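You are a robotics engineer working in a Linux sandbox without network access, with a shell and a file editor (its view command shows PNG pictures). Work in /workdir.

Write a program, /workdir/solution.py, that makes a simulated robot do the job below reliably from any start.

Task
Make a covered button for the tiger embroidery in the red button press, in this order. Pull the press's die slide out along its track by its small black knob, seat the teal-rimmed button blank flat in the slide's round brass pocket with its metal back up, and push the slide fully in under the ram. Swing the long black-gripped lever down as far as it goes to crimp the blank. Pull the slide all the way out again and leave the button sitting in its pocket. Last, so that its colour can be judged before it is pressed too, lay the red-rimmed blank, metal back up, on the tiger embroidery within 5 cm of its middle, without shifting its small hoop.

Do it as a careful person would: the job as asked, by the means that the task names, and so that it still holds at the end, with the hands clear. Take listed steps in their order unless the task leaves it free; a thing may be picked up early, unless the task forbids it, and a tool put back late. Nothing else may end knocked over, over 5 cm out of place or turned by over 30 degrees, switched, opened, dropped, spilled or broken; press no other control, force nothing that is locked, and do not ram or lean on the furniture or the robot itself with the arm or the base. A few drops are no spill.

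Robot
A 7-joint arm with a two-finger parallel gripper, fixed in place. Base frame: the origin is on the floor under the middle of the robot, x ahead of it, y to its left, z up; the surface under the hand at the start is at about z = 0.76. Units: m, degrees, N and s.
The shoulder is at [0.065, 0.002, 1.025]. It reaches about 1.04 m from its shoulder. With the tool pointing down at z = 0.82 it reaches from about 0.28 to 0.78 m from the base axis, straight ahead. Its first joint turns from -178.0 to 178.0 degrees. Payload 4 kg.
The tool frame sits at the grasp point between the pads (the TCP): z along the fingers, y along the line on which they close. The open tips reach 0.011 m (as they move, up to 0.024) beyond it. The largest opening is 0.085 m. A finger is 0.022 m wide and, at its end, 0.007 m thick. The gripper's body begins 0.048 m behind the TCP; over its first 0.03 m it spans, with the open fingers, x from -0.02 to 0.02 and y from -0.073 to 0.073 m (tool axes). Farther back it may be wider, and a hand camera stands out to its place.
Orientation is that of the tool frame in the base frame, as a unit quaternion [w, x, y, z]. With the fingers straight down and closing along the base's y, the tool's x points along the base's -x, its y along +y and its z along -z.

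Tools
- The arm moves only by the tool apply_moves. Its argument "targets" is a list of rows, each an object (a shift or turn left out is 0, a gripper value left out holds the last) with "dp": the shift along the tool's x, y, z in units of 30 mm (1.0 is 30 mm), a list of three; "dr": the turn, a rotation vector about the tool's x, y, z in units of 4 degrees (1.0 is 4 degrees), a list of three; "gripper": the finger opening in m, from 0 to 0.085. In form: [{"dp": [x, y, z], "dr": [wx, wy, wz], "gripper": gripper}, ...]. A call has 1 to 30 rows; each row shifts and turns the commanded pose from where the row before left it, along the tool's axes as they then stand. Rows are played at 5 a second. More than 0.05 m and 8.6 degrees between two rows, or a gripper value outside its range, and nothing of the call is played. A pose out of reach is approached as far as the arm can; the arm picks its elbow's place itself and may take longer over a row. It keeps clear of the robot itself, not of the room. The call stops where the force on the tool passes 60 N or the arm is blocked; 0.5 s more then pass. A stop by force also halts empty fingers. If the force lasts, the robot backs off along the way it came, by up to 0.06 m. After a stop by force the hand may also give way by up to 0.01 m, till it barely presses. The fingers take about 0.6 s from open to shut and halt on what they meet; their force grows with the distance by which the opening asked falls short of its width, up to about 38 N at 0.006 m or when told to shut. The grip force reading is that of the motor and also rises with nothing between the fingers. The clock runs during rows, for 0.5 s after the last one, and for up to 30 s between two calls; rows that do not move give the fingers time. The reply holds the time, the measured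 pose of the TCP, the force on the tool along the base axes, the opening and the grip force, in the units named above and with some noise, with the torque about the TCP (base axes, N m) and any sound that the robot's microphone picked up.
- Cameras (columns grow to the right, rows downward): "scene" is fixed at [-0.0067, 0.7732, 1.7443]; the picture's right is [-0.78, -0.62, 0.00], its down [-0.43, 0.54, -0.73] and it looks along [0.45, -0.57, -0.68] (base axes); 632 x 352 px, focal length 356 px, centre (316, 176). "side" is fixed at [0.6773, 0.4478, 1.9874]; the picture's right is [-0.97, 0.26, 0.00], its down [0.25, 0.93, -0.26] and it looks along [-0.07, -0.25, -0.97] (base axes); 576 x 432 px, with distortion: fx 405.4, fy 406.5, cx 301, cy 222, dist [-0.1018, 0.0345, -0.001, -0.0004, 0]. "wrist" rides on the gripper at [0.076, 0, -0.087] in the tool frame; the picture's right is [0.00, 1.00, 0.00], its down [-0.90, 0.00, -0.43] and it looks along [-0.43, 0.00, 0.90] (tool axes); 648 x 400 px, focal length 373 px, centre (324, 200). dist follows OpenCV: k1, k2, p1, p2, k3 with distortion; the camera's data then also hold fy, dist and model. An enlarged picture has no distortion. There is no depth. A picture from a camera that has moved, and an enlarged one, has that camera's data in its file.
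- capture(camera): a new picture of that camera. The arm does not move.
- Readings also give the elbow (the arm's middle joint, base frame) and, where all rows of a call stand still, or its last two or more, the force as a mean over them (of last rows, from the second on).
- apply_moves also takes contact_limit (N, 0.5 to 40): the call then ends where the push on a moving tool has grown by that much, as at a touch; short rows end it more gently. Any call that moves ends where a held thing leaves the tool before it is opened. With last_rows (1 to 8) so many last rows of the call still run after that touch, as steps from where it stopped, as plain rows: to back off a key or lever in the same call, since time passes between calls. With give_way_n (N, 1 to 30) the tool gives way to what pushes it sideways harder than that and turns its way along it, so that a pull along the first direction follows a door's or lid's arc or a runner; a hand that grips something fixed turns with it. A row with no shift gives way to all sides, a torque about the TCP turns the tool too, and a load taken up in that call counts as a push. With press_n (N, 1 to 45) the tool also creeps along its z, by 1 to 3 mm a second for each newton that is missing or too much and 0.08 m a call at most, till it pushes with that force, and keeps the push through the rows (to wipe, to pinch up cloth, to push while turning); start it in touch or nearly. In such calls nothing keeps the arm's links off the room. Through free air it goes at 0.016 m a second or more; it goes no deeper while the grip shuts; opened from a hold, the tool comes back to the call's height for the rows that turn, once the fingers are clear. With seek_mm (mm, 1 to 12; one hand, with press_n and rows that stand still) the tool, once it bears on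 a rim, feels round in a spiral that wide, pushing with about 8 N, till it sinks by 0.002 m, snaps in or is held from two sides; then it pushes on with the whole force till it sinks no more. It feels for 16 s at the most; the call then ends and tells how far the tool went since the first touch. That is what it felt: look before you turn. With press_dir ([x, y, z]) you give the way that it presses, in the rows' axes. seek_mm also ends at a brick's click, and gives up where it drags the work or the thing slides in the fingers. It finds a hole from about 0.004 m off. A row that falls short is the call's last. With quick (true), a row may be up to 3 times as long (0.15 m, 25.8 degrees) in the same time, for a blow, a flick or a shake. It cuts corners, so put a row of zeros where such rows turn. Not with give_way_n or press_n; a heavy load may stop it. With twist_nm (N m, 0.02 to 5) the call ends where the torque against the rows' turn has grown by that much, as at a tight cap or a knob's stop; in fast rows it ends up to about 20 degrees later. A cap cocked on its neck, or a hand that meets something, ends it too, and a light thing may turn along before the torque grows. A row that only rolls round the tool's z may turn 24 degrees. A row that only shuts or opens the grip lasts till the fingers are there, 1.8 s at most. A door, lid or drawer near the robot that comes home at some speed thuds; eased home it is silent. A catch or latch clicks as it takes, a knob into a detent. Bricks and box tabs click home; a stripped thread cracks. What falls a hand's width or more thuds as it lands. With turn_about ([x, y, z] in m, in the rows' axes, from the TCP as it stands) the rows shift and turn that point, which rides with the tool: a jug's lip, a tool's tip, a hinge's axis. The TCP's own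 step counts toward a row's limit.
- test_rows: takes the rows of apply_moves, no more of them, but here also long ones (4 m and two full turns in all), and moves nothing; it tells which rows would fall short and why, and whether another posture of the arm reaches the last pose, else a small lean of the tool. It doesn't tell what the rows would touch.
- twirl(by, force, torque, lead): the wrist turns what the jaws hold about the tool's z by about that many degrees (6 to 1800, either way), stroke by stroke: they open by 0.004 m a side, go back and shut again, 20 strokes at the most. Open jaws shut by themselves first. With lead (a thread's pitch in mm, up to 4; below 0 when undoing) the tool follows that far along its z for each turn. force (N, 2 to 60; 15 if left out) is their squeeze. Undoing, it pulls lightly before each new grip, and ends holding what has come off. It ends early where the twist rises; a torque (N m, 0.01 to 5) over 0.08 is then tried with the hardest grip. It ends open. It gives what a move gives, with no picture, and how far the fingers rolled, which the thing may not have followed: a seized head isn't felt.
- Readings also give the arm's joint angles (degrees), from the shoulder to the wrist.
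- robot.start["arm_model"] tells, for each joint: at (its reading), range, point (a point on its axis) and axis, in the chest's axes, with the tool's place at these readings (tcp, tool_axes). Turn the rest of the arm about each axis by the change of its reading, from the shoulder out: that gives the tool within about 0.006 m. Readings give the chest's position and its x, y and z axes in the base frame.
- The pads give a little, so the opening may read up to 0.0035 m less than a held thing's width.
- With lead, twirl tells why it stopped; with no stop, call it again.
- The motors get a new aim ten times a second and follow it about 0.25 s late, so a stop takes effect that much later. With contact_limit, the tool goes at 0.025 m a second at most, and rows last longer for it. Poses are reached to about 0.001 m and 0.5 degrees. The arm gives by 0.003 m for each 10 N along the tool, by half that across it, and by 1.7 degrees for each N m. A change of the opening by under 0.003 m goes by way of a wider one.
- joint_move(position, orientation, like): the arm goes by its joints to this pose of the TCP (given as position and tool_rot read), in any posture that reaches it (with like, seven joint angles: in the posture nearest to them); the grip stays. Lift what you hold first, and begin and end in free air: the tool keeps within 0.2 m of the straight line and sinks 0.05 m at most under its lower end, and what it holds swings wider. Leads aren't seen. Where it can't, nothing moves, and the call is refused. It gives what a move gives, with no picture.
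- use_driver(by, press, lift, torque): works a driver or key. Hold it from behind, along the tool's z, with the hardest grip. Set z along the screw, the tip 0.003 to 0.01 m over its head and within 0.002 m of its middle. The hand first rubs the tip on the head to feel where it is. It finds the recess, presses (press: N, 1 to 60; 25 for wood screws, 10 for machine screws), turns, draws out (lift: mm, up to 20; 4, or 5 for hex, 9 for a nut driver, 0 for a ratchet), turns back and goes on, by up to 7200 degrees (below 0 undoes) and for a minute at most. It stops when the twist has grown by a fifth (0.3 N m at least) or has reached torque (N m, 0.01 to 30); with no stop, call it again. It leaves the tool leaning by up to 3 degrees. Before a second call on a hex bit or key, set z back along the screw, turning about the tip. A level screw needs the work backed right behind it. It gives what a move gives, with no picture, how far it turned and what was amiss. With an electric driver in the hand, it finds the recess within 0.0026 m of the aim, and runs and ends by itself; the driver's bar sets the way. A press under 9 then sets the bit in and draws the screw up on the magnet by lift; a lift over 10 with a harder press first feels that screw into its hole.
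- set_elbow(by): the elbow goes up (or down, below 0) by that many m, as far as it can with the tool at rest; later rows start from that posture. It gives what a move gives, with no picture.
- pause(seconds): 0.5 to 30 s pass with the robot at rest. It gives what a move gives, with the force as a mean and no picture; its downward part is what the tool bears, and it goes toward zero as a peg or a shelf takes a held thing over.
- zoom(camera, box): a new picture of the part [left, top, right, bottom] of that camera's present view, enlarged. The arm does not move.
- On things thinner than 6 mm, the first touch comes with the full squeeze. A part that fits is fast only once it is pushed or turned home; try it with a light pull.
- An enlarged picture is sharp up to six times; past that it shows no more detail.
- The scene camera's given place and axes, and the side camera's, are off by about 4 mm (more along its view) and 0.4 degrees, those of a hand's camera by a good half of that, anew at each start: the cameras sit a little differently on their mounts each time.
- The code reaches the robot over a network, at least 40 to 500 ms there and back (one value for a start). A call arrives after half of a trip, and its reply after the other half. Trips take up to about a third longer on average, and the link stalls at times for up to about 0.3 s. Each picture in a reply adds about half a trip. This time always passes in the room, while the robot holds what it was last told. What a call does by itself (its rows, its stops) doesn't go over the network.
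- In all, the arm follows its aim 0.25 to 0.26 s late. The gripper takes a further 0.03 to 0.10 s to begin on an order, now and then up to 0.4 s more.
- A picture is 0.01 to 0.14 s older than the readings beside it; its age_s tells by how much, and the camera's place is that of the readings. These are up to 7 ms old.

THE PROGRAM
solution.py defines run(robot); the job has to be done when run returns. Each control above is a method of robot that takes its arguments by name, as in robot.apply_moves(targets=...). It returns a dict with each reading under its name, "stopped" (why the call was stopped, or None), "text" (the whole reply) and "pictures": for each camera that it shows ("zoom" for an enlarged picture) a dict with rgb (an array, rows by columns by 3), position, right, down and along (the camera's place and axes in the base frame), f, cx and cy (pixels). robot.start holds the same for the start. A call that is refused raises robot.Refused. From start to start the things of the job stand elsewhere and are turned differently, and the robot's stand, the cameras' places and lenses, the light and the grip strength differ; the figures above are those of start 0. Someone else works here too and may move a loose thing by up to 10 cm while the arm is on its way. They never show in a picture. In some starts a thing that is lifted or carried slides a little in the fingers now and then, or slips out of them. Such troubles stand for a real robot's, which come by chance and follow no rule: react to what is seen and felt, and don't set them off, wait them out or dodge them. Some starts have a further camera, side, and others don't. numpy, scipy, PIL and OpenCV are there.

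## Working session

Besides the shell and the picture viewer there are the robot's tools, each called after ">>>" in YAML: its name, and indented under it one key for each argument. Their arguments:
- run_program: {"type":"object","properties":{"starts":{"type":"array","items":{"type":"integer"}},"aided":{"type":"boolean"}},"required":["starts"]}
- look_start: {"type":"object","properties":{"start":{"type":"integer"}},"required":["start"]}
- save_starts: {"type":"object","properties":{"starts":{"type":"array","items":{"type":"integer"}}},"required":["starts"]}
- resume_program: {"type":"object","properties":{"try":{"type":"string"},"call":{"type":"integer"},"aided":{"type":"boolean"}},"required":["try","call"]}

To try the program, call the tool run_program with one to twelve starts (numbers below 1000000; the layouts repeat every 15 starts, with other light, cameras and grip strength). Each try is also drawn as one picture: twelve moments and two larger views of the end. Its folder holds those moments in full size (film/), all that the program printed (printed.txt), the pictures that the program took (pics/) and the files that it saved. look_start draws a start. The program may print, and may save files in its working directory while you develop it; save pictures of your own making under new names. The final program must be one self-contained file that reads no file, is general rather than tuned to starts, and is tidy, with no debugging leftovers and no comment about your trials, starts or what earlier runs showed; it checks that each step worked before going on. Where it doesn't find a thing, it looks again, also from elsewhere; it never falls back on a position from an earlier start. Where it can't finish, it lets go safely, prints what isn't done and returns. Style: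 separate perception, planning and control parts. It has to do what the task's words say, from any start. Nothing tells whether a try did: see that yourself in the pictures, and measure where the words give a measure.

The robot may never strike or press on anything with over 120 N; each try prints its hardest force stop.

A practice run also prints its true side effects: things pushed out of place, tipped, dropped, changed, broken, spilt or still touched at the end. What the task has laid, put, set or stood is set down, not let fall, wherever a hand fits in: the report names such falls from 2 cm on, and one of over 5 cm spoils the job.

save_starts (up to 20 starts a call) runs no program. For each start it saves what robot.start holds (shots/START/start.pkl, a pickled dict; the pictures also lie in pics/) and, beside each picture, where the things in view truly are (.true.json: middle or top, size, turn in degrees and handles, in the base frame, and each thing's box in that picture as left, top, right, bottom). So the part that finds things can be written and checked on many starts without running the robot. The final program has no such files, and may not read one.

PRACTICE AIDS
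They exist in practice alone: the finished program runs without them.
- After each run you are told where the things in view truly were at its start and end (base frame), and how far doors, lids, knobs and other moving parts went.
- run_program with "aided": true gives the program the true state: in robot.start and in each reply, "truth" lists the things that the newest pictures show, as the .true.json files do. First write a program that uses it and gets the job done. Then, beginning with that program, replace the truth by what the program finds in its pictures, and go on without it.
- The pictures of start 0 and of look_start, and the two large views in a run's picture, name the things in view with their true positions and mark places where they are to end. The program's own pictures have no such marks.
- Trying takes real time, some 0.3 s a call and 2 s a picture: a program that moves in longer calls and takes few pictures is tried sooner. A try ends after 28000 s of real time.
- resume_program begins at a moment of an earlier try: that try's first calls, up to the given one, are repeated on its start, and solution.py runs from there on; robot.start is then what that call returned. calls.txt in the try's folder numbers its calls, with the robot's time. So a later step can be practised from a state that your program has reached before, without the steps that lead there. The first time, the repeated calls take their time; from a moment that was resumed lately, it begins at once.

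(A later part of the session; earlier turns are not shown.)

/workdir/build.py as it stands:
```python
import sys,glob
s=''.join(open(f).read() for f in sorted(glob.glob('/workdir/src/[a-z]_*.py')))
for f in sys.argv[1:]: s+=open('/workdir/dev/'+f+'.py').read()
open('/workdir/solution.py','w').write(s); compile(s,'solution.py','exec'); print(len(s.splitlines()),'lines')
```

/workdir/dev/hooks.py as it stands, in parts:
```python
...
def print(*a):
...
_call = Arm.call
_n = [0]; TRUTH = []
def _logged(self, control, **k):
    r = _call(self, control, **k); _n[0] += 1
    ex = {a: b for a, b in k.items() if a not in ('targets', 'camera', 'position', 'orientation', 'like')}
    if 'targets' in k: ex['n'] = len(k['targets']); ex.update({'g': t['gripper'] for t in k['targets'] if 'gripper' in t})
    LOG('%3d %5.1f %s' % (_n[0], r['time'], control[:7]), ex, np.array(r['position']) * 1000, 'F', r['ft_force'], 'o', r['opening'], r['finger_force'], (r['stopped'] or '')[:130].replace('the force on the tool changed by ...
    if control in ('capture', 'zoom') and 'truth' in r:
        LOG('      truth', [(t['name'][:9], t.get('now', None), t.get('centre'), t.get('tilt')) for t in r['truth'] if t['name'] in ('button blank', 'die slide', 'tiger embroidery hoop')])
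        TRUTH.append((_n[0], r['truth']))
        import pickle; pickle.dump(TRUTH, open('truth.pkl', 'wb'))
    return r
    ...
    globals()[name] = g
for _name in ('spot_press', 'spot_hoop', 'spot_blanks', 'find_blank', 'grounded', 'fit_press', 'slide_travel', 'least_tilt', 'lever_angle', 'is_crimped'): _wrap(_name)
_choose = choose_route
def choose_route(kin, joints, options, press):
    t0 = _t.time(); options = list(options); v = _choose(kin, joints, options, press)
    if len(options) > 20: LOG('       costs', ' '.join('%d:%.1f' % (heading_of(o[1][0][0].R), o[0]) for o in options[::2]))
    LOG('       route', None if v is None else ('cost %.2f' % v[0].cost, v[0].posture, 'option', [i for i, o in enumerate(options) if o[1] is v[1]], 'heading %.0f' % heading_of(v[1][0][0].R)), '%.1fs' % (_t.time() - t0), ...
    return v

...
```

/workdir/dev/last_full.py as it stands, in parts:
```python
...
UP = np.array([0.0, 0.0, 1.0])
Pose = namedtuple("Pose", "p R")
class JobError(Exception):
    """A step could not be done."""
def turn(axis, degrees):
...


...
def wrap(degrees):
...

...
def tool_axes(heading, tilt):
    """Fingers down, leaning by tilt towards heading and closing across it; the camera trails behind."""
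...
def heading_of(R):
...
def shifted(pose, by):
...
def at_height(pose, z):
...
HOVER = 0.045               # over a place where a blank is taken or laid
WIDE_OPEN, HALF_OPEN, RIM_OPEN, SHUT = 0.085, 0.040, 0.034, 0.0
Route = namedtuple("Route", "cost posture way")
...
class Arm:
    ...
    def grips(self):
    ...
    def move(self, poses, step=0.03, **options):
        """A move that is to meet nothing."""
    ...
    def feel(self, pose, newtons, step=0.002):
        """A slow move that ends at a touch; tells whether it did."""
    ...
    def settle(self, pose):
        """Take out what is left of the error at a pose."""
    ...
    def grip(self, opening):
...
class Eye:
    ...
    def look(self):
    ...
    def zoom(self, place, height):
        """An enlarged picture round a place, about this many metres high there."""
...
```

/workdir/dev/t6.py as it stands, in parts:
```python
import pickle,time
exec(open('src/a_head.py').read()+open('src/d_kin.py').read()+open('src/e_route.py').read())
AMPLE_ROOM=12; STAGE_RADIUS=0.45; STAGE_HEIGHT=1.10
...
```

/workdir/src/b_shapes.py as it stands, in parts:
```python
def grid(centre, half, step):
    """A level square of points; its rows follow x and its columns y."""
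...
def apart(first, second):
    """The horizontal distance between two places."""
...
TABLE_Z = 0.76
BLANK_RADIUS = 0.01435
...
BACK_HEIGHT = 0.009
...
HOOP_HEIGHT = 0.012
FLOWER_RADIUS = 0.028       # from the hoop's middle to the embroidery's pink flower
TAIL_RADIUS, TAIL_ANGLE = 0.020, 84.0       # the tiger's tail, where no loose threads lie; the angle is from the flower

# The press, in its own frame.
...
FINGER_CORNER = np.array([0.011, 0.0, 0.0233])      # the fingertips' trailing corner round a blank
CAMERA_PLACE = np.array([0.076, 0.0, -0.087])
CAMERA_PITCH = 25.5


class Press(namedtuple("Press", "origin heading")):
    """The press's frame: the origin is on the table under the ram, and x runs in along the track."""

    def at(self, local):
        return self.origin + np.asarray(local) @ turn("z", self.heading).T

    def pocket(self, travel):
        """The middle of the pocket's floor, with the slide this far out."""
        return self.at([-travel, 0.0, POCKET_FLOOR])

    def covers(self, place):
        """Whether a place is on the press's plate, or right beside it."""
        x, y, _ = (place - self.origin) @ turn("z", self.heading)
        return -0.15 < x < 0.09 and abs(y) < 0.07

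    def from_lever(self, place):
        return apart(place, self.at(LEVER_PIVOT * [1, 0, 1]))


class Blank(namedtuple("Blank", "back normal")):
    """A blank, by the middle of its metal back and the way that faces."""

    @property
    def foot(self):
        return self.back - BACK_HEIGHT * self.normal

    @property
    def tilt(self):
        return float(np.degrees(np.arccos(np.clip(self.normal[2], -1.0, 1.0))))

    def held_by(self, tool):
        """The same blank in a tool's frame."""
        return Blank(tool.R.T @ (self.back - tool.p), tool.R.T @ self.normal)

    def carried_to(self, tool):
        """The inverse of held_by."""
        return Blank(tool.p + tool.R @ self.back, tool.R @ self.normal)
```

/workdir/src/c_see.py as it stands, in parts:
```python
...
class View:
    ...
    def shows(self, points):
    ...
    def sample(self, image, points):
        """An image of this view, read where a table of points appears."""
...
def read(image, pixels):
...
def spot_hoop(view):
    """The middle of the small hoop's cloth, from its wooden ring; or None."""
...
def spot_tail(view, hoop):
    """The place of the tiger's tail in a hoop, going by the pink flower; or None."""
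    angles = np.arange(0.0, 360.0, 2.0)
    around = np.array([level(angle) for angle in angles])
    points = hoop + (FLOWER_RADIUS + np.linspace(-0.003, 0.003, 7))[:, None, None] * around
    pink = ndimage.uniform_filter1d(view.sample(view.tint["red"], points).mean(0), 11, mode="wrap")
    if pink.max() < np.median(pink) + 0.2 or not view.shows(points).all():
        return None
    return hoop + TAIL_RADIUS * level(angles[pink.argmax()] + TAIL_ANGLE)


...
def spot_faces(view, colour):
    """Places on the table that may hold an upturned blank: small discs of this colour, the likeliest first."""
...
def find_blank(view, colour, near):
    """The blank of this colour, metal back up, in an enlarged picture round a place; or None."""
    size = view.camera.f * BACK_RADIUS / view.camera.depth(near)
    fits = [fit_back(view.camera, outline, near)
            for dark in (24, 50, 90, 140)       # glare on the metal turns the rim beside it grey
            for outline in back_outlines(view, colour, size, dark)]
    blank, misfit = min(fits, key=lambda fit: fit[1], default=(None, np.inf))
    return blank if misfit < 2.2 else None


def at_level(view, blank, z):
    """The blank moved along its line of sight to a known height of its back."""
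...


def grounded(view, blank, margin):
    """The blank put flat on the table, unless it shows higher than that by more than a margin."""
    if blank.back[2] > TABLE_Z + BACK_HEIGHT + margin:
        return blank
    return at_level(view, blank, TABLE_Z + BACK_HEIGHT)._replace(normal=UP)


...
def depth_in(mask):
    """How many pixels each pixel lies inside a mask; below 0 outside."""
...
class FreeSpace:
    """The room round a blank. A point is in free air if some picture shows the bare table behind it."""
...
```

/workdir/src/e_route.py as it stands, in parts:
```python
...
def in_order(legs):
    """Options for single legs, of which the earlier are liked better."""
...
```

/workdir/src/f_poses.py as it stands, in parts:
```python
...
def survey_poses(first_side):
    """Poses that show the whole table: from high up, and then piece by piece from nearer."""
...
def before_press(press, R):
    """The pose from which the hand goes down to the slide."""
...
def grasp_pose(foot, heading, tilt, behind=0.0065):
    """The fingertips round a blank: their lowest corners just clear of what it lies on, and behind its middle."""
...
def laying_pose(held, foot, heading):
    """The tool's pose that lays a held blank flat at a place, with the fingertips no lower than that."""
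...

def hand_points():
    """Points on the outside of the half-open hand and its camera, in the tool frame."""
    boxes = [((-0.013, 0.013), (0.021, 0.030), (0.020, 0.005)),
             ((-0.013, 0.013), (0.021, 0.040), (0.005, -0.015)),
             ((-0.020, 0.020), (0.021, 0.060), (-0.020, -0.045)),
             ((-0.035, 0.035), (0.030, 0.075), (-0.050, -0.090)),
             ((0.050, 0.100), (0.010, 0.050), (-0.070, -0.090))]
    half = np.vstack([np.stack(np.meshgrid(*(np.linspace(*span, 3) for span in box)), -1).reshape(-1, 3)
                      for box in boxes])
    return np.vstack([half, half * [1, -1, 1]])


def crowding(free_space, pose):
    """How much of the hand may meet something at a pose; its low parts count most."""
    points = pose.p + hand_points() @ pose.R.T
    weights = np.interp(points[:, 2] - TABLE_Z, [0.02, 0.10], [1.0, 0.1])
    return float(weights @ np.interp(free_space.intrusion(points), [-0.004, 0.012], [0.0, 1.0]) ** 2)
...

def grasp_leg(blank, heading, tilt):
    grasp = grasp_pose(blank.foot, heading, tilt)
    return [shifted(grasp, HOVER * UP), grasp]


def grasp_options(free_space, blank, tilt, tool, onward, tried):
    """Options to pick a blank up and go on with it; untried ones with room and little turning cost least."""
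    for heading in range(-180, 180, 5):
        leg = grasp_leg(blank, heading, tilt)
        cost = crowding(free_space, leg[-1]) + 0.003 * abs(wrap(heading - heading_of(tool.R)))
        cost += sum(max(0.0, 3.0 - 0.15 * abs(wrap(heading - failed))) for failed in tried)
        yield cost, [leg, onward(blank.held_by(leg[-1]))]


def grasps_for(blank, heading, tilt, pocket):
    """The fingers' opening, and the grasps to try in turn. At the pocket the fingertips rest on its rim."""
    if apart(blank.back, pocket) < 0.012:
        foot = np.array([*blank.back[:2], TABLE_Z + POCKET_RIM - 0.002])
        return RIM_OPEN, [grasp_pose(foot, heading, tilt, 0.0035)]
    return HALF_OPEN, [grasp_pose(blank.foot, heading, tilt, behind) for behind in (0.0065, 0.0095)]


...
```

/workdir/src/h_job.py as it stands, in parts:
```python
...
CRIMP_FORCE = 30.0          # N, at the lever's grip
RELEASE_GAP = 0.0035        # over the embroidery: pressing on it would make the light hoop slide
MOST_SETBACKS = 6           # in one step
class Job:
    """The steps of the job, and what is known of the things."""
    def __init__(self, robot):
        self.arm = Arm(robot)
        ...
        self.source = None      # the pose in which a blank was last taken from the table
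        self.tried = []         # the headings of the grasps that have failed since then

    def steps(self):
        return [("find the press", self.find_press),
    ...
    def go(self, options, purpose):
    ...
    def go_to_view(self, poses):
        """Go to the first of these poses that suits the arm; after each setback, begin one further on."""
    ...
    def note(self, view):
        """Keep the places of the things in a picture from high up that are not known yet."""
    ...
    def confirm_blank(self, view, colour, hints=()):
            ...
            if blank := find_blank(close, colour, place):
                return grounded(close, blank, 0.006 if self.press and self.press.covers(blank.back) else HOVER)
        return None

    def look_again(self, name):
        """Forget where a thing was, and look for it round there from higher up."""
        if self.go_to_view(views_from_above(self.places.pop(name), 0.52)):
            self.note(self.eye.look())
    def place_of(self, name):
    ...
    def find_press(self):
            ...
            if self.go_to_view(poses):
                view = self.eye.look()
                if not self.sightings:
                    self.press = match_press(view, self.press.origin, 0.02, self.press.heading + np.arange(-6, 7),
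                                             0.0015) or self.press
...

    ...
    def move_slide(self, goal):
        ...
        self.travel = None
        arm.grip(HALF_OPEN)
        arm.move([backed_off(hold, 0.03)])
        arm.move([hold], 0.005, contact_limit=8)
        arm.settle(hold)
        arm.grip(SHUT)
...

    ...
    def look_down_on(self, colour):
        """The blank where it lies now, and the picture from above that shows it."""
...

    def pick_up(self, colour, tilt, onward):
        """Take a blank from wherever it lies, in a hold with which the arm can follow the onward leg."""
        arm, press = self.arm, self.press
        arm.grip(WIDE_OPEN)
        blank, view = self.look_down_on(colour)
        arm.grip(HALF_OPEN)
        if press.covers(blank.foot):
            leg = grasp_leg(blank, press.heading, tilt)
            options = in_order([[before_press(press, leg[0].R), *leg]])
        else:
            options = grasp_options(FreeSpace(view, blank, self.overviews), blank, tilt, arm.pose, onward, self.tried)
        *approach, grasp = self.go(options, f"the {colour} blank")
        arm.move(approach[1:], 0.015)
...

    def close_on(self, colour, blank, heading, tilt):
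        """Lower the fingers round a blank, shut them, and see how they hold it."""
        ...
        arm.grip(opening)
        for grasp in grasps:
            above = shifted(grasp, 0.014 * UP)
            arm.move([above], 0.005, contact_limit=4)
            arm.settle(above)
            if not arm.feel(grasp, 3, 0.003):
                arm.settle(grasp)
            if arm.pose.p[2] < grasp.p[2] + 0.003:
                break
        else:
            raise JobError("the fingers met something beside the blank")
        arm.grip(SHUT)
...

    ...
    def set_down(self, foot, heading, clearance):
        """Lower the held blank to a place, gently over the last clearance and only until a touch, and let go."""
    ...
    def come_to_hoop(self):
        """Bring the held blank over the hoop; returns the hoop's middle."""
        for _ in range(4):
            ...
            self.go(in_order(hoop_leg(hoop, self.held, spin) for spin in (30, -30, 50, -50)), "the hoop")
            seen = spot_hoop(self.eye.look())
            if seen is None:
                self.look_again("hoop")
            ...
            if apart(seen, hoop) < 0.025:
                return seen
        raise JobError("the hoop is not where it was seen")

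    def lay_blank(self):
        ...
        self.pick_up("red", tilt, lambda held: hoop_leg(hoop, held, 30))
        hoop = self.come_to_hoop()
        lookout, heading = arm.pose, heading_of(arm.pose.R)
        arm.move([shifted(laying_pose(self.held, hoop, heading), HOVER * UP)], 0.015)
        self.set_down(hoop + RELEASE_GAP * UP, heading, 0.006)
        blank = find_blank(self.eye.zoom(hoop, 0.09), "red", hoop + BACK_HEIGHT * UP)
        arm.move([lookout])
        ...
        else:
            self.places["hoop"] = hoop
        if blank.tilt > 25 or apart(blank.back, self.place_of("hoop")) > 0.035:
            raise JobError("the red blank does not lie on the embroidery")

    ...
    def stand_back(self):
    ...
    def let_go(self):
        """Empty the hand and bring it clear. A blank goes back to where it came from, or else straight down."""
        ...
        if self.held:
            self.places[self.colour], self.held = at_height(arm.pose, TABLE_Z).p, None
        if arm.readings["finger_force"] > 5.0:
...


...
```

View /workdir/pics/a.png

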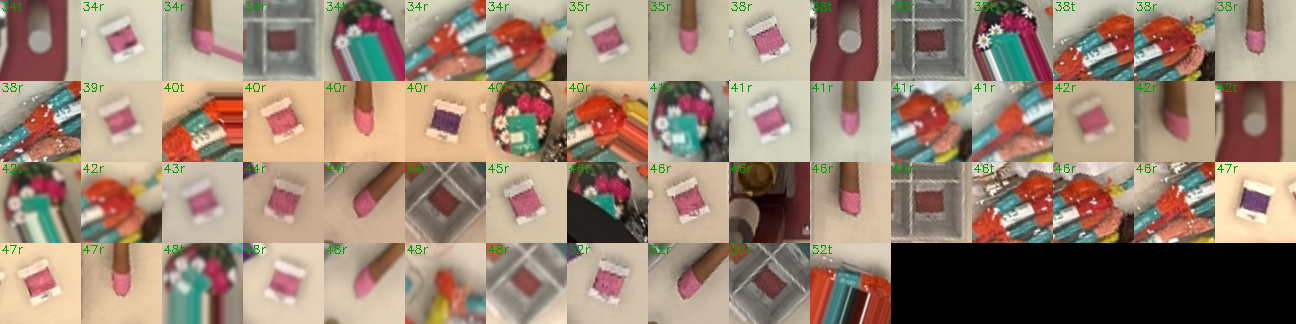

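```bash
cd /workdir && cp -r src /tmp/src_019 && python3 - <<'E'
def sub(p,*pairs):
    s=open(p).read()
    for a,b in pairs:
        assert s.count(a)==1,(p,a,s.count(a)); s=s.replace(a,b)
    open(p,'w').write(s)
sub('src/b_shapes.py',
("""FLOWER_RADIUS = 0.028       # from the hoop's middle to the embroidery's pink flower
TAIL_RADIUS, TAIL_ANGLE = 0.020, 84.0       # the tiger's tail, where no loose threads lie; the angle is from the flower
""","""
# The embroidery, from the middle of its hoop. Loose threads lie all over it, except on the tiger's tail.
FLOWER_RADIUS = 0.028
TAIL_RADIUS = 0.020
TAIL_ANGLE = 86.0           # from the pink flower
"""),
("""class Press(namedtuple""","""def on_table(place):
    return np.array([place[0], place[1], TABLE_Z])


class Press(namedtuple"""),
("""    def held_by(self, tool):""","""    @property
    def askew(self):
        \"\"\"Whether it leans on something or lies upturned.\"\"\"
        return self.tilt > 20.0

    def held_by(self, tool):"""))
sub('src/c_see.py',
('''by the pink flower; or None."""''','''by the pink flower; the hoop's middle if that is hidden."""'''),
("""    if pink.max() < np.median(pink) + 0.2 or not view.shows(points).all():
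        return None
""","""    if pink.max() < np.median(pink) + 0.2:
        return hoop
"""),
("""def at_level(view""",'''def find_face(view, colour, near):
    """The blank of this colour, lying upturned, in an enlarged picture round a place; or None."""
    step = 0.0005
    points = grid(on_table(near) + BACK_HEIGHT / 2 * UP, 0.035, step)
    depth = step * depth_in(view.sample(view.tint[colour], points) > 0.3)
    core = points[depth > depth.max() - 2 * step]
    if abs(depth.max() - BLANK_RADIUS) > 0.0022 or np.ptp(core, axis=0).max() > 0.012:
        return None
    return Blank(on_table(core.mean(0)), -UP)


def at_level(view'''),
('''    """The blank put flat on the table, unless it shows higher than that by more than a margin."""
    if blank.back[2] > TABLE_Z + BACK_HEIGHT + margin:
        return blank
    return at_level(view, blank, TABLE_Z + BACK_HEIGHT)._replace(normal=UP)
''','''    """The blank put on the table, unless it shows higher than that by more than a margin."""
    z = TABLE_Z + BACK_HEIGHT + 0.006 * blank.askew
    if blank.back[2] > z + margin:
        return blank
    return at_level(view, blank, z)._replace(normal=blank.normal if blank.askew else UP)
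'''),
("""    return blank if misfit < 2.2 else None""","""    return blank if misfit < 2.2 and abs(blank.back[2] - near[2]) < 0.06 else None"""),
)
sub('src/f_poses.py',
('''def hand_points():
    """Points on the outside of the half-open hand and its camera, in the tool frame."""
    boxes = [((-0.013, 0.013), (0.021, 0.030), (0.020, 0.005)),
             ((-0.013, 0.013), (0.021, 0.040), (0.005, -0.015)),
             ((-0.020, 0.020), (0.021, 0.060), (-0.020, -0.045)),
             ((-0.035, 0.035), (0.030, 0.075), (-0.050, -0.090)),
             ((0.050, 0.100), (0.010, 0.050), (-0.070, -0.090))]
    half = np.vstack([np.stack(np.meshgrid(*(np.linspace(*span, 3) for span in box)), -1).reshape(-1, 3)
                      for box in boxes])
    return np.vstack([half, half * [1, -1, 1]])


def crowding(free_space, pose):
    """How much of the hand may meet something at a pose; its low parts count most."""
    points = pose.p + hand_points() @ pose.R.T
''','''def points_in(boxes, pose):
    """Points spread over boxes in the tool frame and over their mirror images, with the tool at a pose."""
    half = np.vstack([np.stack(np.meshgrid(*(np.linspace(*span, 3) for span in box)), -1).reshape(-1, 3)
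                      for box in boxes])
    return pose.p + np.vstack([half, half * [1, -1, 1]]) @ pose.R.T


def crowding(free_space, points):
    """How many of some points may lie in something; the low ones count most."""
'''),
('''def grasp_leg(blank, heading, tilt):
    grasp = grasp_pose(blank.foot, heading, tilt)
    return [shifted(grasp, HOVER * UP), grasp]


def grasp_options(free_space, blank, tilt, tool, onward, tried):
    """Options to pick a blank up and go on with it; untried ones with room and little turning cost least."""
    for heading in range(-180, 180, 5):
        leg = grasp_leg(blank, heading, tilt)
        cost = crowding(free_space, leg[-1]) + 0.003 * abs(wrap(heading - heading_of(tool.R)))
        cost += sum(max(0.0, 3.0 - 0.15 * abs(wrap(heading - failed))) for failed in tried)
        yield cost, [leg, onward(blank.held_by(leg[-1]))]
''','''def grasp_leg(foot, heading, tilt):
    grasp = grasp_pose(foot, heading, tilt)
    return [shifted(grasp, HOVER * UP), grasp]


def grasp_options(free_space, blank, tilt, tool, tried):
    """Options to pick a blank up; untried ones with room, little turning and a square hold cost least."""
    for heading in range(-180, 180, 5):
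        leg = grasp_leg(on_table(blank.back) if blank.askew else blank.foot, heading, tilt)
        yield (crowding(free_space, points_in(HAND_BOXES, leg[-1]))
               + 0.003 * abs(wrap(heading - heading_of(tool.R)))
               + 10.0 * abs(blank.normal @ leg[-1].R[:, 1])
               + sum(max(0.0, 3.0 - 0.15 * abs(wrap(heading - failed))) for failed in tried)), [leg]


def righting_options(free_space, blank, tool):
    """Options to lower an askew blank, just picked up, on to a bare place nearby.

    An upturned one is stood on its edge: being tapered, it topples from there on to its face.
    """
    tilt = RIGHTING_TILT - 87.0 * (blank.tilt > 90)
    for site in grid(on_table(blank.back), 0.10, 0.05).reshape(-1, 3):
        cost = crowding(free_space, grid(site, 0.04, 0.01).reshape(-1, 3)) + 2.0 * apart(site, blank.back)
        for spin in range(-180, 180, 30):
            R = tool_axes(heading_of(tool.R) + spin, tilt)
            low = Pose(site - R @ FINGER_CORNER, R)
            hand = points_in(HAND_BOXES + WRIST_BOXES, shifted(low, 0.015 * UP))
            yield cost + crowding(free_space, hand) + 0.003 * abs(spin), [[shifted(low, HOVER * UP), low]]
'''),
('''    return HALF_OPEN, [grasp_pose(blank.foot, heading, tilt, behind) for behind in (0.0065, 0.0095)]''',
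'''    foot = blank.foot + 0.002 * UP * (blank.foot[2] > TABLE_Z + 0.003)
    return HALF_OPEN, [grasp_pose(foot, heading, tilt, behind) for behind in (0.0065, 0.0095)]'''),
('''grasps to try in turn. At the pocket the fingertips rest on its rim."""''','''grasps to try in turn.

    At the pocket the fingertips rest on its rim; from anything else but the table they keep clear.
    """'''))
sub('src/b_shapes.py',
("""CAMERA_PITCH = 25.5
""","""CAMERA_PITCH = 25.5
HAND_BOXES = [((-0.013, 0.013), (0.021, 0.030), (0.020, 0.005)),        # one half of it, half open
              ((-0.013, 0.013), (0.021, 0.040), (0.005, -0.015)),
              ((-0.020, 0.020), (0.021, 0.060), (-0.020, -0.045)),
              ((-0.035, 0.035), (0.030, 0.075), (-0.050, -0.090)),
              ((0.050, 0.100), (0.010, 0.050), (-0.070, -0.090))]
WRIST_BOXES = [((-0.050, 0.050), (0.010, 0.050), (-0.130, -0.330))]
"""))
sub('src/e_route.py',
("""WIDE_OPEN, HALF""","""RIGHTING_TILT = 24.0        # of the hand, as it takes a blank that is askew
WIDE_OPEN, HALF"""))
sub('src/h_job.py',
("""RELEASE_GAP = 0.0035        # over the embroidery: pressing on it would make the light hoop slide""",
 """RELEASE_GAP = 0.0045        # over the embroidery: pressing on it would make the light hoop slide"""),
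("""        self.tried = []         # the headings of the grasps that have failed since then
""","""        self.tried = []         # the headings of the grasps that have failed since then
        self.handled = set()    # the colours of the blanks that have been touched, and so may lie upturned
"""),
("""                return grounded(close, blank, 0.006 if self.press and self.press.covers(blank.back) else HOVER)
        return None
""","""                return grounded(close, blank, 0.006 if self.press and self.press.covers(blank.back) else HOVER)
        for place in spot_faces(view, colour)[:3] if colour in self.handled else []:
            if blank := find_face(self.eye.zoom(place, 0.08), colour, place):
                return blank
        return None
"""),
('''    def pick_up(self, colour, tilt, onward):
        """Take a blank from wherever it lies, in a hold with which the arm can follow the onward leg."""
        arm, press = self.arm, self.press
        arm.grip(WIDE_OPEN)
        blank, view = self.look_down_on(colour)
        arm.grip(HALF_OPEN)
        if press.covers(blank.foot):
            leg = grasp_leg(blank, press.heading, tilt)
            options = in_order([[before_press(press, leg[0].R), *leg]])
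        else:
            options = grasp_options(FreeSpace(view, blank, self.overviews), blank, tilt, arm.pose, onward, self.tried)
''','''    def make_ready(self, colour):
        """See to it that a blank lies metal back up; returns it, and the room round it."""
        for _ in range(3):
            self.arm.grip(WIDE_OPEN)
            blank, view = self.look_down_on(colour)
            self.arm.grip(HALF_OPEN)
            self.handled.add(colour)
            free_space = FreeSpace(view, blank, self.overviews)
            if not blank.askew or self.press.covers(blank.foot):
                return blank, free_space
            self.right(colour, blank, free_space)
        raise JobError(f"the {colour} blank stays askew")

    def right(self, colour, blank, free_space):
        """Take a blank that is askew to a bare place, where it settles metal back up."""
        arm = self.arm
        hover, grasp = self.go(grasp_options(free_space, blank, RIGHTING_TILT, arm.pose, self.tried),
                               f"the {colour} blank")
        self.tried.append(heading_of(grasp.R))
        self.lower_fingers(grasp, 0.022)
        arm.grip(SHUT)
        if not arm.grips():
            raise JobError(f"the fingers missed the {colour} blank")
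        self.held, self.colour, self.tried = blank.held_by(arm.pose), colour, []
        self.source = self.source or arm.pose
        arm.move([hover], 0.01)
        _, low = self.go(righting_options(free_space, blank, arm.pose), "a bare place")
        arm.feel(low, 2.5, 0.003)
        self.release(on_table(arm.pose.p))

    def pick_up(self, colour, tilt, onward):
        """Take a blank from wherever it lies, in a hold with which the arm can follow the onward leg."""
        arm, press = self.arm, self.press
        blank, free_space = self.make_ready(colour)
        if press.covers(blank.foot):
            leg = grasp_leg(blank.foot, press.heading, tilt)
            options = in_order([[before_press(press, leg[0].R), *leg]])
        else:
            options = [(cost, [leg, onward(blank.held_by(leg[-1]))])
                       for cost, (leg,) in grasp_options(free_space, blank, tilt, arm.pose, self.tried)]
'''),
('''    def close_on(self, colour, blank, heading, tilt):''','''    def lower_fingers(self, grasp, clearance):
        """Go down to a grasp, gently over the last clearance; tells whether the fingers got there."""
        arm, above = self.arm, shifted(grasp, clearance * UP)
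        arm.move([above], 0.005, contact_limit=4)
        arm.settle(above)
        if not arm.feel(grasp, 3, 0.003):
            arm.settle(grasp)
        return arm.pose.p[2] < grasp.p[2] + 0.003

    def close_on(self, colour, blank, heading, tilt):'''),
('''        for grasp in grasps:
            above = shifted(grasp, 0.014 * UP)
            arm.move([above], 0.005, contact_limit=4)
            arm.settle(above)
            if not arm.feel(grasp, 3, 0.003):
                arm.settle(grasp)
            if arm.pose.p[2] < grasp.p[2] + 0.003:
                break
        else:
            raise''','''        if not any(self.lower_fingers(grasp, 0.014) for grasp in grasps):
            raise'''),
('''        arm.grip(HALF_OPEN)
        self.places[self.colour], self.held = foot, None
        arm.move([shifted(arm.pose, HOVER * UP)], 0.01)
''','''        self.release(foot)

    def release(self, place):
        self.arm.grip(HALF_OPEN)
        self.places[self.colour], self.held = place, None
        self.arm.move([shifted(self.arm.pose, HOVER * UP)], 0.01)
'''),
('''returns the hoop's middle."""''','''returns the place on it where the blank is to lie."""'''),
('''            seen = spot_hoop(self.eye.look())
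            if seen is None:''','''            view = self.eye.look()
            seen = spot_hoop(view)
            if seen is None:'''),
('''                return seen
''','''                return spot_tail(view, seen)
'''),
('''        hoop = self.come_to_hoop()
''','''        foot = self.come_to_hoop()
'''),
('''laying_pose(self.held, hoop, heading), HOVER * UP)], 0.015)
        self.set_down(hoop + RELEASE_GAP * UP, heading, 0.006)
        blank = find_blank(self.eye.zoom(hoop, 0.09), "red", hoop + BACK_HEIGHT * UP)''',
'''laying_pose(self.held, foot, heading), HOVER * UP)], 0.015)
        self.set_down(foot + RELEASE_GAP * UP, heading, 0.006)
        blank = find_blank(self.eye.zoom(foot, 0.07), "red", foot + BACK_HEIGHT * UP)'''),
('''if blank.tilt > 25 or apart(blank.back, self.place_of("hoop")) > 0.035:''','''if blank.askew or apart(blank.back, self.place_of("hoop")) > 0.038:'''),
('''at_height(arm.pose, TABLE_Z).p, None''','''on_table(arm.pose.p), None'''),
)
s=open('dev/hooks.py').read().replace("'spot_blanks', ","'spot_blanks', 'spot_faces', 'find_face', 'spot_tail', ")
s=s.replace("    r = _call(self, control, **k); _n[0] += 1","    self.readings.pop('heard', None); r = _call(self, control, **k); _n[0] += 1")
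s=s.replace("if len(options) > 20:","if 20 < len(options) < 100:")
s=s.replace("""[(t['name'][:9], t.get('now', None), t.get('centre'), t.get('tilt')) for t in r['truth'] if t['name'] in ('button blank', 'die slide', 'tiger embroidery hoop')]""","""*['%s %s%s;' % (t['name'][:3], [round(1000 * x) for x in t['centre']], ' t%d' % t['tilt'] if t.get('tilt') else '') for t in r['truth'] if t['name'] in ('button blank', 'tiger embroidery hoop')]""")
open('dev/hooks.py','w').write(s)
E
cat > dev/x7.py <<'E'

def run(robot):
    job = Job(robot)
    job.press = Press(np.array([0.86, 0.01, 0.76]), 0.0); job.travel = 0.08
    job.eye.mount = MOUNT
    job.places = {'red': np.array([.377, .414, .76]), 'hoop': np.array([0.563, 0.588, 0.772]), 'press': job.press.origin, 'teal': job.press.pocket(0.08)}
    job.handled = {'red'}
    for pose in list(survey_poses(1))[:2]:
        job.go_to_view([pose]); job.note(job.eye.look())
    for _ in range(4):
        try: job.lay_blank(); break
        except JobError as e: print('Setback', e); job.setbacks += 1; job.let_go()
    job.stand_back()
MOUNT = np.zeros(6)
E
grep fit_press runs/019_start47/log.txt | tail -1; python3 build.py hooks resume x7
```

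```text
       fit_press [Press[859.4   8.6 760.2] 0.09, [-1.4 -1.6  3.1] [-8. -5. -5.]]
1404 linesTraceback (most recent call last):
  File "<stdin>", line 141, in <module>
  File "<stdin>", line 4, in sub
AssertionError: ('src/e_route.py', 'WIDE_OPEN, HALF', 0)
```

```bash
cd /workdir && grep -rl "RIGHTING_TILT = 24" /tmp/bash_jobs.*/ 2>/dev/null | head; ls /tmp/bash_jobs.*/ | tail -3; ls /tmp/bash_jobs.*/$(ls -t /tmp/bash_jobs.*/ | sed -n 2p)
```

```text
018714dc2e09
018714dc2e09
```

```bash
cd /workdir && cat > dev/sub.py <<'E'
def sub(p,*pairs):
    s=open(p).read()
    for a,b in pairs:
        if s.count(a)!=1: print('NOT APPLIED',p,s.count(a),repr(a[:70])); continue
        s=s.replace(a,b)
    open(p,'w').write(s)
E
PYTHONPATH=dev python3 - <<'E'
from sub import sub
sub('src/d_kin.py',
("""WIDE_OPEN, HALF""","""RIGHTING_TILT = 24.0        # of the hand, as it takes a blank that is askew
WIDE_OPEN, HALF"""))
sub('src/h_job.py',
("""RELEASE_GAP = 0.0035 ""","""RELEASE_GAP = 0.0045 """),
("""        self.tried = []         # the headings of the grasps that have failed since then
""","""        self.tried = []         # the headings of the grasps that have failed since then
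        self.handled = set()    # the colours of the blanks that have been touched, and so may lie upturned
"""),
("""                return grounded(close, blank, 0.006 if self.press and self.press.covers(blank.back) else HOVER)
        return None
""","""                return grounded(close, blank, 0.006 if self.press and self.press.covers(blank.back) else HOVER)
        for place in spot_faces(view, colour)[:3] if colour in self.handled else []:
            if blank := find_face(self.eye.zoom(place, 0.08), colour, place):
                return blank
        return None
"""),
('''    def pick_up(self, colour, tilt, onward):
        """Take a blank from wherever it lies, in a hold with which the arm can follow the onward leg."""
        arm, press = self.arm, self.press
        arm.grip(WIDE_OPEN)
        blank, view = self.look_down_on(colour)
        arm.grip(HALF_OPEN)
        if press.covers(blank.foot):
            leg = grasp_leg(blank, press.heading, tilt)
            options = in_order([[before_press(press, leg[0].R), *leg]])
        else:
            options = grasp_options(FreeSpace(view, blank, self.overviews), blank, tilt, arm.pose, onward, self.tried)
''','''    def make_ready(self, colour):
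        """See to it that a blank lies metal back up; returns it, and the room round it."""
        for _ in range(3):
            self.arm.grip(WIDE_OPEN)
            blank, view = self.look_down_on(colour)
            self.arm.grip(HALF_OPEN)
            self.handled.add(colour)
            free_space = FreeSpace(view, blank, self.overviews)
            if not blank.askew or self.press.covers(blank.foot):
                return blank, free_space
            self.right(colour, blank, free_space)
        raise JobError(f"the {colour} blank stays askew")

    def right(self, colour, blank, free_space):
        """Take a blank that is askew to a bare place, where it settles metal back up."""
        arm = self.arm
        hover, grasp = self.go(grasp_options(free_space, blank, RIGHTING_TILT, arm.pose, self.tried),
                               f"the {colour} blank")
        self.tried.append(heading_of(grasp.R))
        self.lower_fingers(grasp, 0.022)
        arm.grip(SHUT)
        if not arm.grips():
            raise JobError(f"the fingers missed the {colour} blank")
        self.held, self.colour, self.tried = blank.held_by(arm.pose), colour, []
        self.source = self.source or arm.pose
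        arm.move([hover], 0.01)
        _, low = self.go(righting_options(free_space, blank, arm.pose), "a bare place")
        arm.feel(low, 2.5, 0.003)
        self.release(on_table(arm.pose.p))

    def pick_up(self, colour, tilt, onward):
        """Take a blank from wherever it lies, in a hold with which the arm can follow the onward leg."""
        arm, press = self.arm, self.press
        blank, free_space = self.make_ready(colour)
        if press.covers(blank.foot):
            leg = grasp_leg(blank.foot, press.heading, tilt)
            options = in_order([[before_press(press, leg[0].R), *leg]])
        else:
            options = [(cost, [leg, onward(blank.held_by(leg[-1]))])
                       for cost, (leg,) in grasp_options(free_space, blank, tilt, arm.pose, self.tried)]
'''),
('''    def close_on(self, colour, blank, heading, tilt):''','''    def lower_fingers(self, grasp, clearance):
        """Go down to a grasp, gently over the last clearance; tells whether the fingers got there."""
        arm, above = self.arm, shifted(grasp, clearance * UP)
        arm.move([above], 0.005, contact_limit=4)
        arm.settle(above)
        if not arm.feel(grasp, 3, 0.003):
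            arm.settle(grasp)
        return arm.pose.p[2] < grasp.p[2] + 0.003

    def close_on(self, colour, blank, heading, tilt):'''),
('''        for grasp in grasps:
            above = shifted(grasp, 0.014 * UP)
            arm.move([above], 0.005, contact_limit=4)
            arm.settle(above)
            if not arm.feel(grasp, 3, 0.003):
                arm.settle(grasp)
            if arm.pose.p[2] < grasp.p[2] + 0.003:
                break
        else:
            raise''','''        if not any(self.lower_fingers(grasp, 0.014) for grasp in grasps):
            raise'''),
('''        arm.grip(HALF_OPEN)
        self.places[self.colour], self.held = foot, None
        arm.move([shifted(arm.pose, HOVER * UP)], 0.01)
''','''        self.release(foot)

    def release(self, place):
        self.arm.grip(HALF_OPEN)
        self.places[self.colour], self.held = place, None
        self.arm.move([shifted(self.arm.pose, HOVER * UP)], 0.01)
'''),
('''returns the hoop's middle."""''','''returns the place on it where the blank is to lie."""'''),
('''            seen = spot_hoop(self.eye.look())
            if seen is None:''','''            view = self.eye.look()
            seen = spot_hoop(view)
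            if seen is None:'''),
('''                return seen
''','''                return spot_tail(view, seen)
'''),
('''        hoop = self.come_to_hoop()
''','''        foot = self.come_to_hoop()
'''),
('''laying_pose(self.held, hoop, heading), HOVER * UP)], 0.015)
        self.set_down(hoop + RELEASE_GAP * UP, heading, 0.006)
        blank = find_blank(self.eye.zoom(hoop, 0.09), "red", hoop + BACK_HEIGHT * UP)''',
'''laying_pose(self.held, foot, heading), HOVER * UP)], 0.015)
        self.set_down(foot + RELEASE_GAP * UP, heading, 0.006)
        blank = find_blank(self.eye.zoom(foot, 0.07), "red", foot + BACK_HEIGHT * UP)'''),
('''if blank.tilt > 25 or apart(blank.back, self.place_of("hoop")) > 0.035:''','''if blank.askew or apart(blank.back, self.place_of("hoop")) > 0.038:'''),
('''at_height(arm.pose, TABLE_Z).p, None''','''on_table(arm.pose.p), None'''),
)
sub('dev/hooks.py',("'spot_blanks', ","'spot_blanks', 'spot_faces', 'find_face', 'spot_tail', "),
("    r = _call(self, control, **k); _n[0] += 1","    self.readings.pop('heard', None); r = _call(self, control, **k); _n[0] += 1"),
("if len(options) > 20:","if 20 < len(options) < 100:"),
("""[(t['name'][:9], t.get('now', None), t.get('centre'), t.get('tilt')) for t in r['truth'] if t['name'] in ('button blank', 'die slide', 'tiger embroidery hoop')]""","""*['%s %s%s;' % (t['name'][:3], [round(1000 * x) for x in t['centre']], ' t%d' % t['tilt'] if t.get('tilt') else '') for t in r['truth'] if t['name'] in ('button blank', 'tiger embroidery hoop')]"""))
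sub('dev/x7.py',("MOUNT = np.zeros(6)","MOUNT = np.array([-.0014, -.0016, .0031, -.08, -.05, -.05])"))
E
python3 build.py hooks resume x7
```

```text
1443 lines
```

>>> resume_program:
  try: "019_start47"
  call: 156
  aided: true

```text
start 47: the program ran to its end; ended at 387 s after 65 calls; force stops 1, the hardest at 270 N; side effects: none; picture: runs/029_start47/film.png
truly, at the start (base frame, m): die slide middle [0.849, 0.01, 0.78], slid to 0.0 (shut 0.0, open 0.08); button blank middle [0.338, 0.043, 0.767], turned -32.0 degrees; press die top [0.86, 0.01, 0.784], turned -90.0 degrees; press lever middle [0.887, -0.024, 0.984], turned to -0.0 degrees (shut 0.0, open 90.0); button blank middle [0.342, 0.348, 0.767], turned 7.0 degrees; tiger embroidery hoop middle [0.563, 0.591, 0.767], turned 91.0 degrees; winder crank middle [0.534, -0.03, 0.823], turned to 0.0 degrees (shut 0.0, open 360.0)
truly, at the end (base frame, m): die slide middle [0.769, 0.01, 0.78], slid to 0.08 (shut 0.0, open 0.08); button blank middle [0.438, -0.04, 0.762], turned -126.0 degrees; press die top [0.78, 0.01, 0.784], turned -90.0 degrees; press lever middle [0.887, -0.024, 0.984], turned to -0.0 degrees (shut 0.0, open 90.0); button blank middle [0.572, 0.607, 0.779], turned -92.0 degrees; tiger embroidery hoop middle [0.562, 0.591, 0.767], turned 92.0 degrees; parked thread middle [0.569, 0.546, 0.773]; parked thread middle [0.583, 0.545, 0.772]; parked thread middle [0.585, 0.552, 0.773]; parked thread middle [0.585, 0.548, 0.771]; parked thread middle [0.517, 0.587, 0.771]; parked thread middle [0.512, 0.585, 0.772]; hoop thumb screw middle [0.506, 0.565, 0.769], turned to -0.4 degrees (shut -360.0, open 360.0); parked thread middle [0.529, 0.609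, 0.772]; linen cloth middle [0.591, 0.559, 0.764]; parked thread middle [0.622, 0.576, 0.771]
truly, parts that move: die slide slides from 0 (shut) to 80 (open) mm: 0 at the start, 0 to 80 on the way, 80 at the end; press lever turns from 0 (shut) to 90 (open) degrees: -0 at the start, -0 to 90 on the way, -0 at the end; winder crank turns from 0 (shut) to 360 (open) degrees: 0 at the start, 0 to 0 on the way, 0 at the end; press ram slides from -1 (shut) to 31 (open) mm: 0 at the start, 0 to 30 on the way, 0 at the end; winder chuck turns from 0 (shut) to 360 (open) degrees: 0 at the start, 0 to 0 on the way, 0 at the end; bobbin box lid turns from 0 (shut) to 100 (open) degrees: -0 at the start, -0 to -0 on the way, -0 at the end; hoop thumb screw turns from -360 (shut) to 360 (open) degrees: -0 at the start, -0.4 to -0 on the way, -0.4 at the end; practice hoop screw turns from -360 (shut) to 0 (open) degrees: 0 at the start, 0 to 0 on the way, 0 at the end
Setback the arm was stopped (stopped in row 1: the force on the tool passed its limit at 270 N (the readings are from after the stop); the commanded pose is now the measured one)
```

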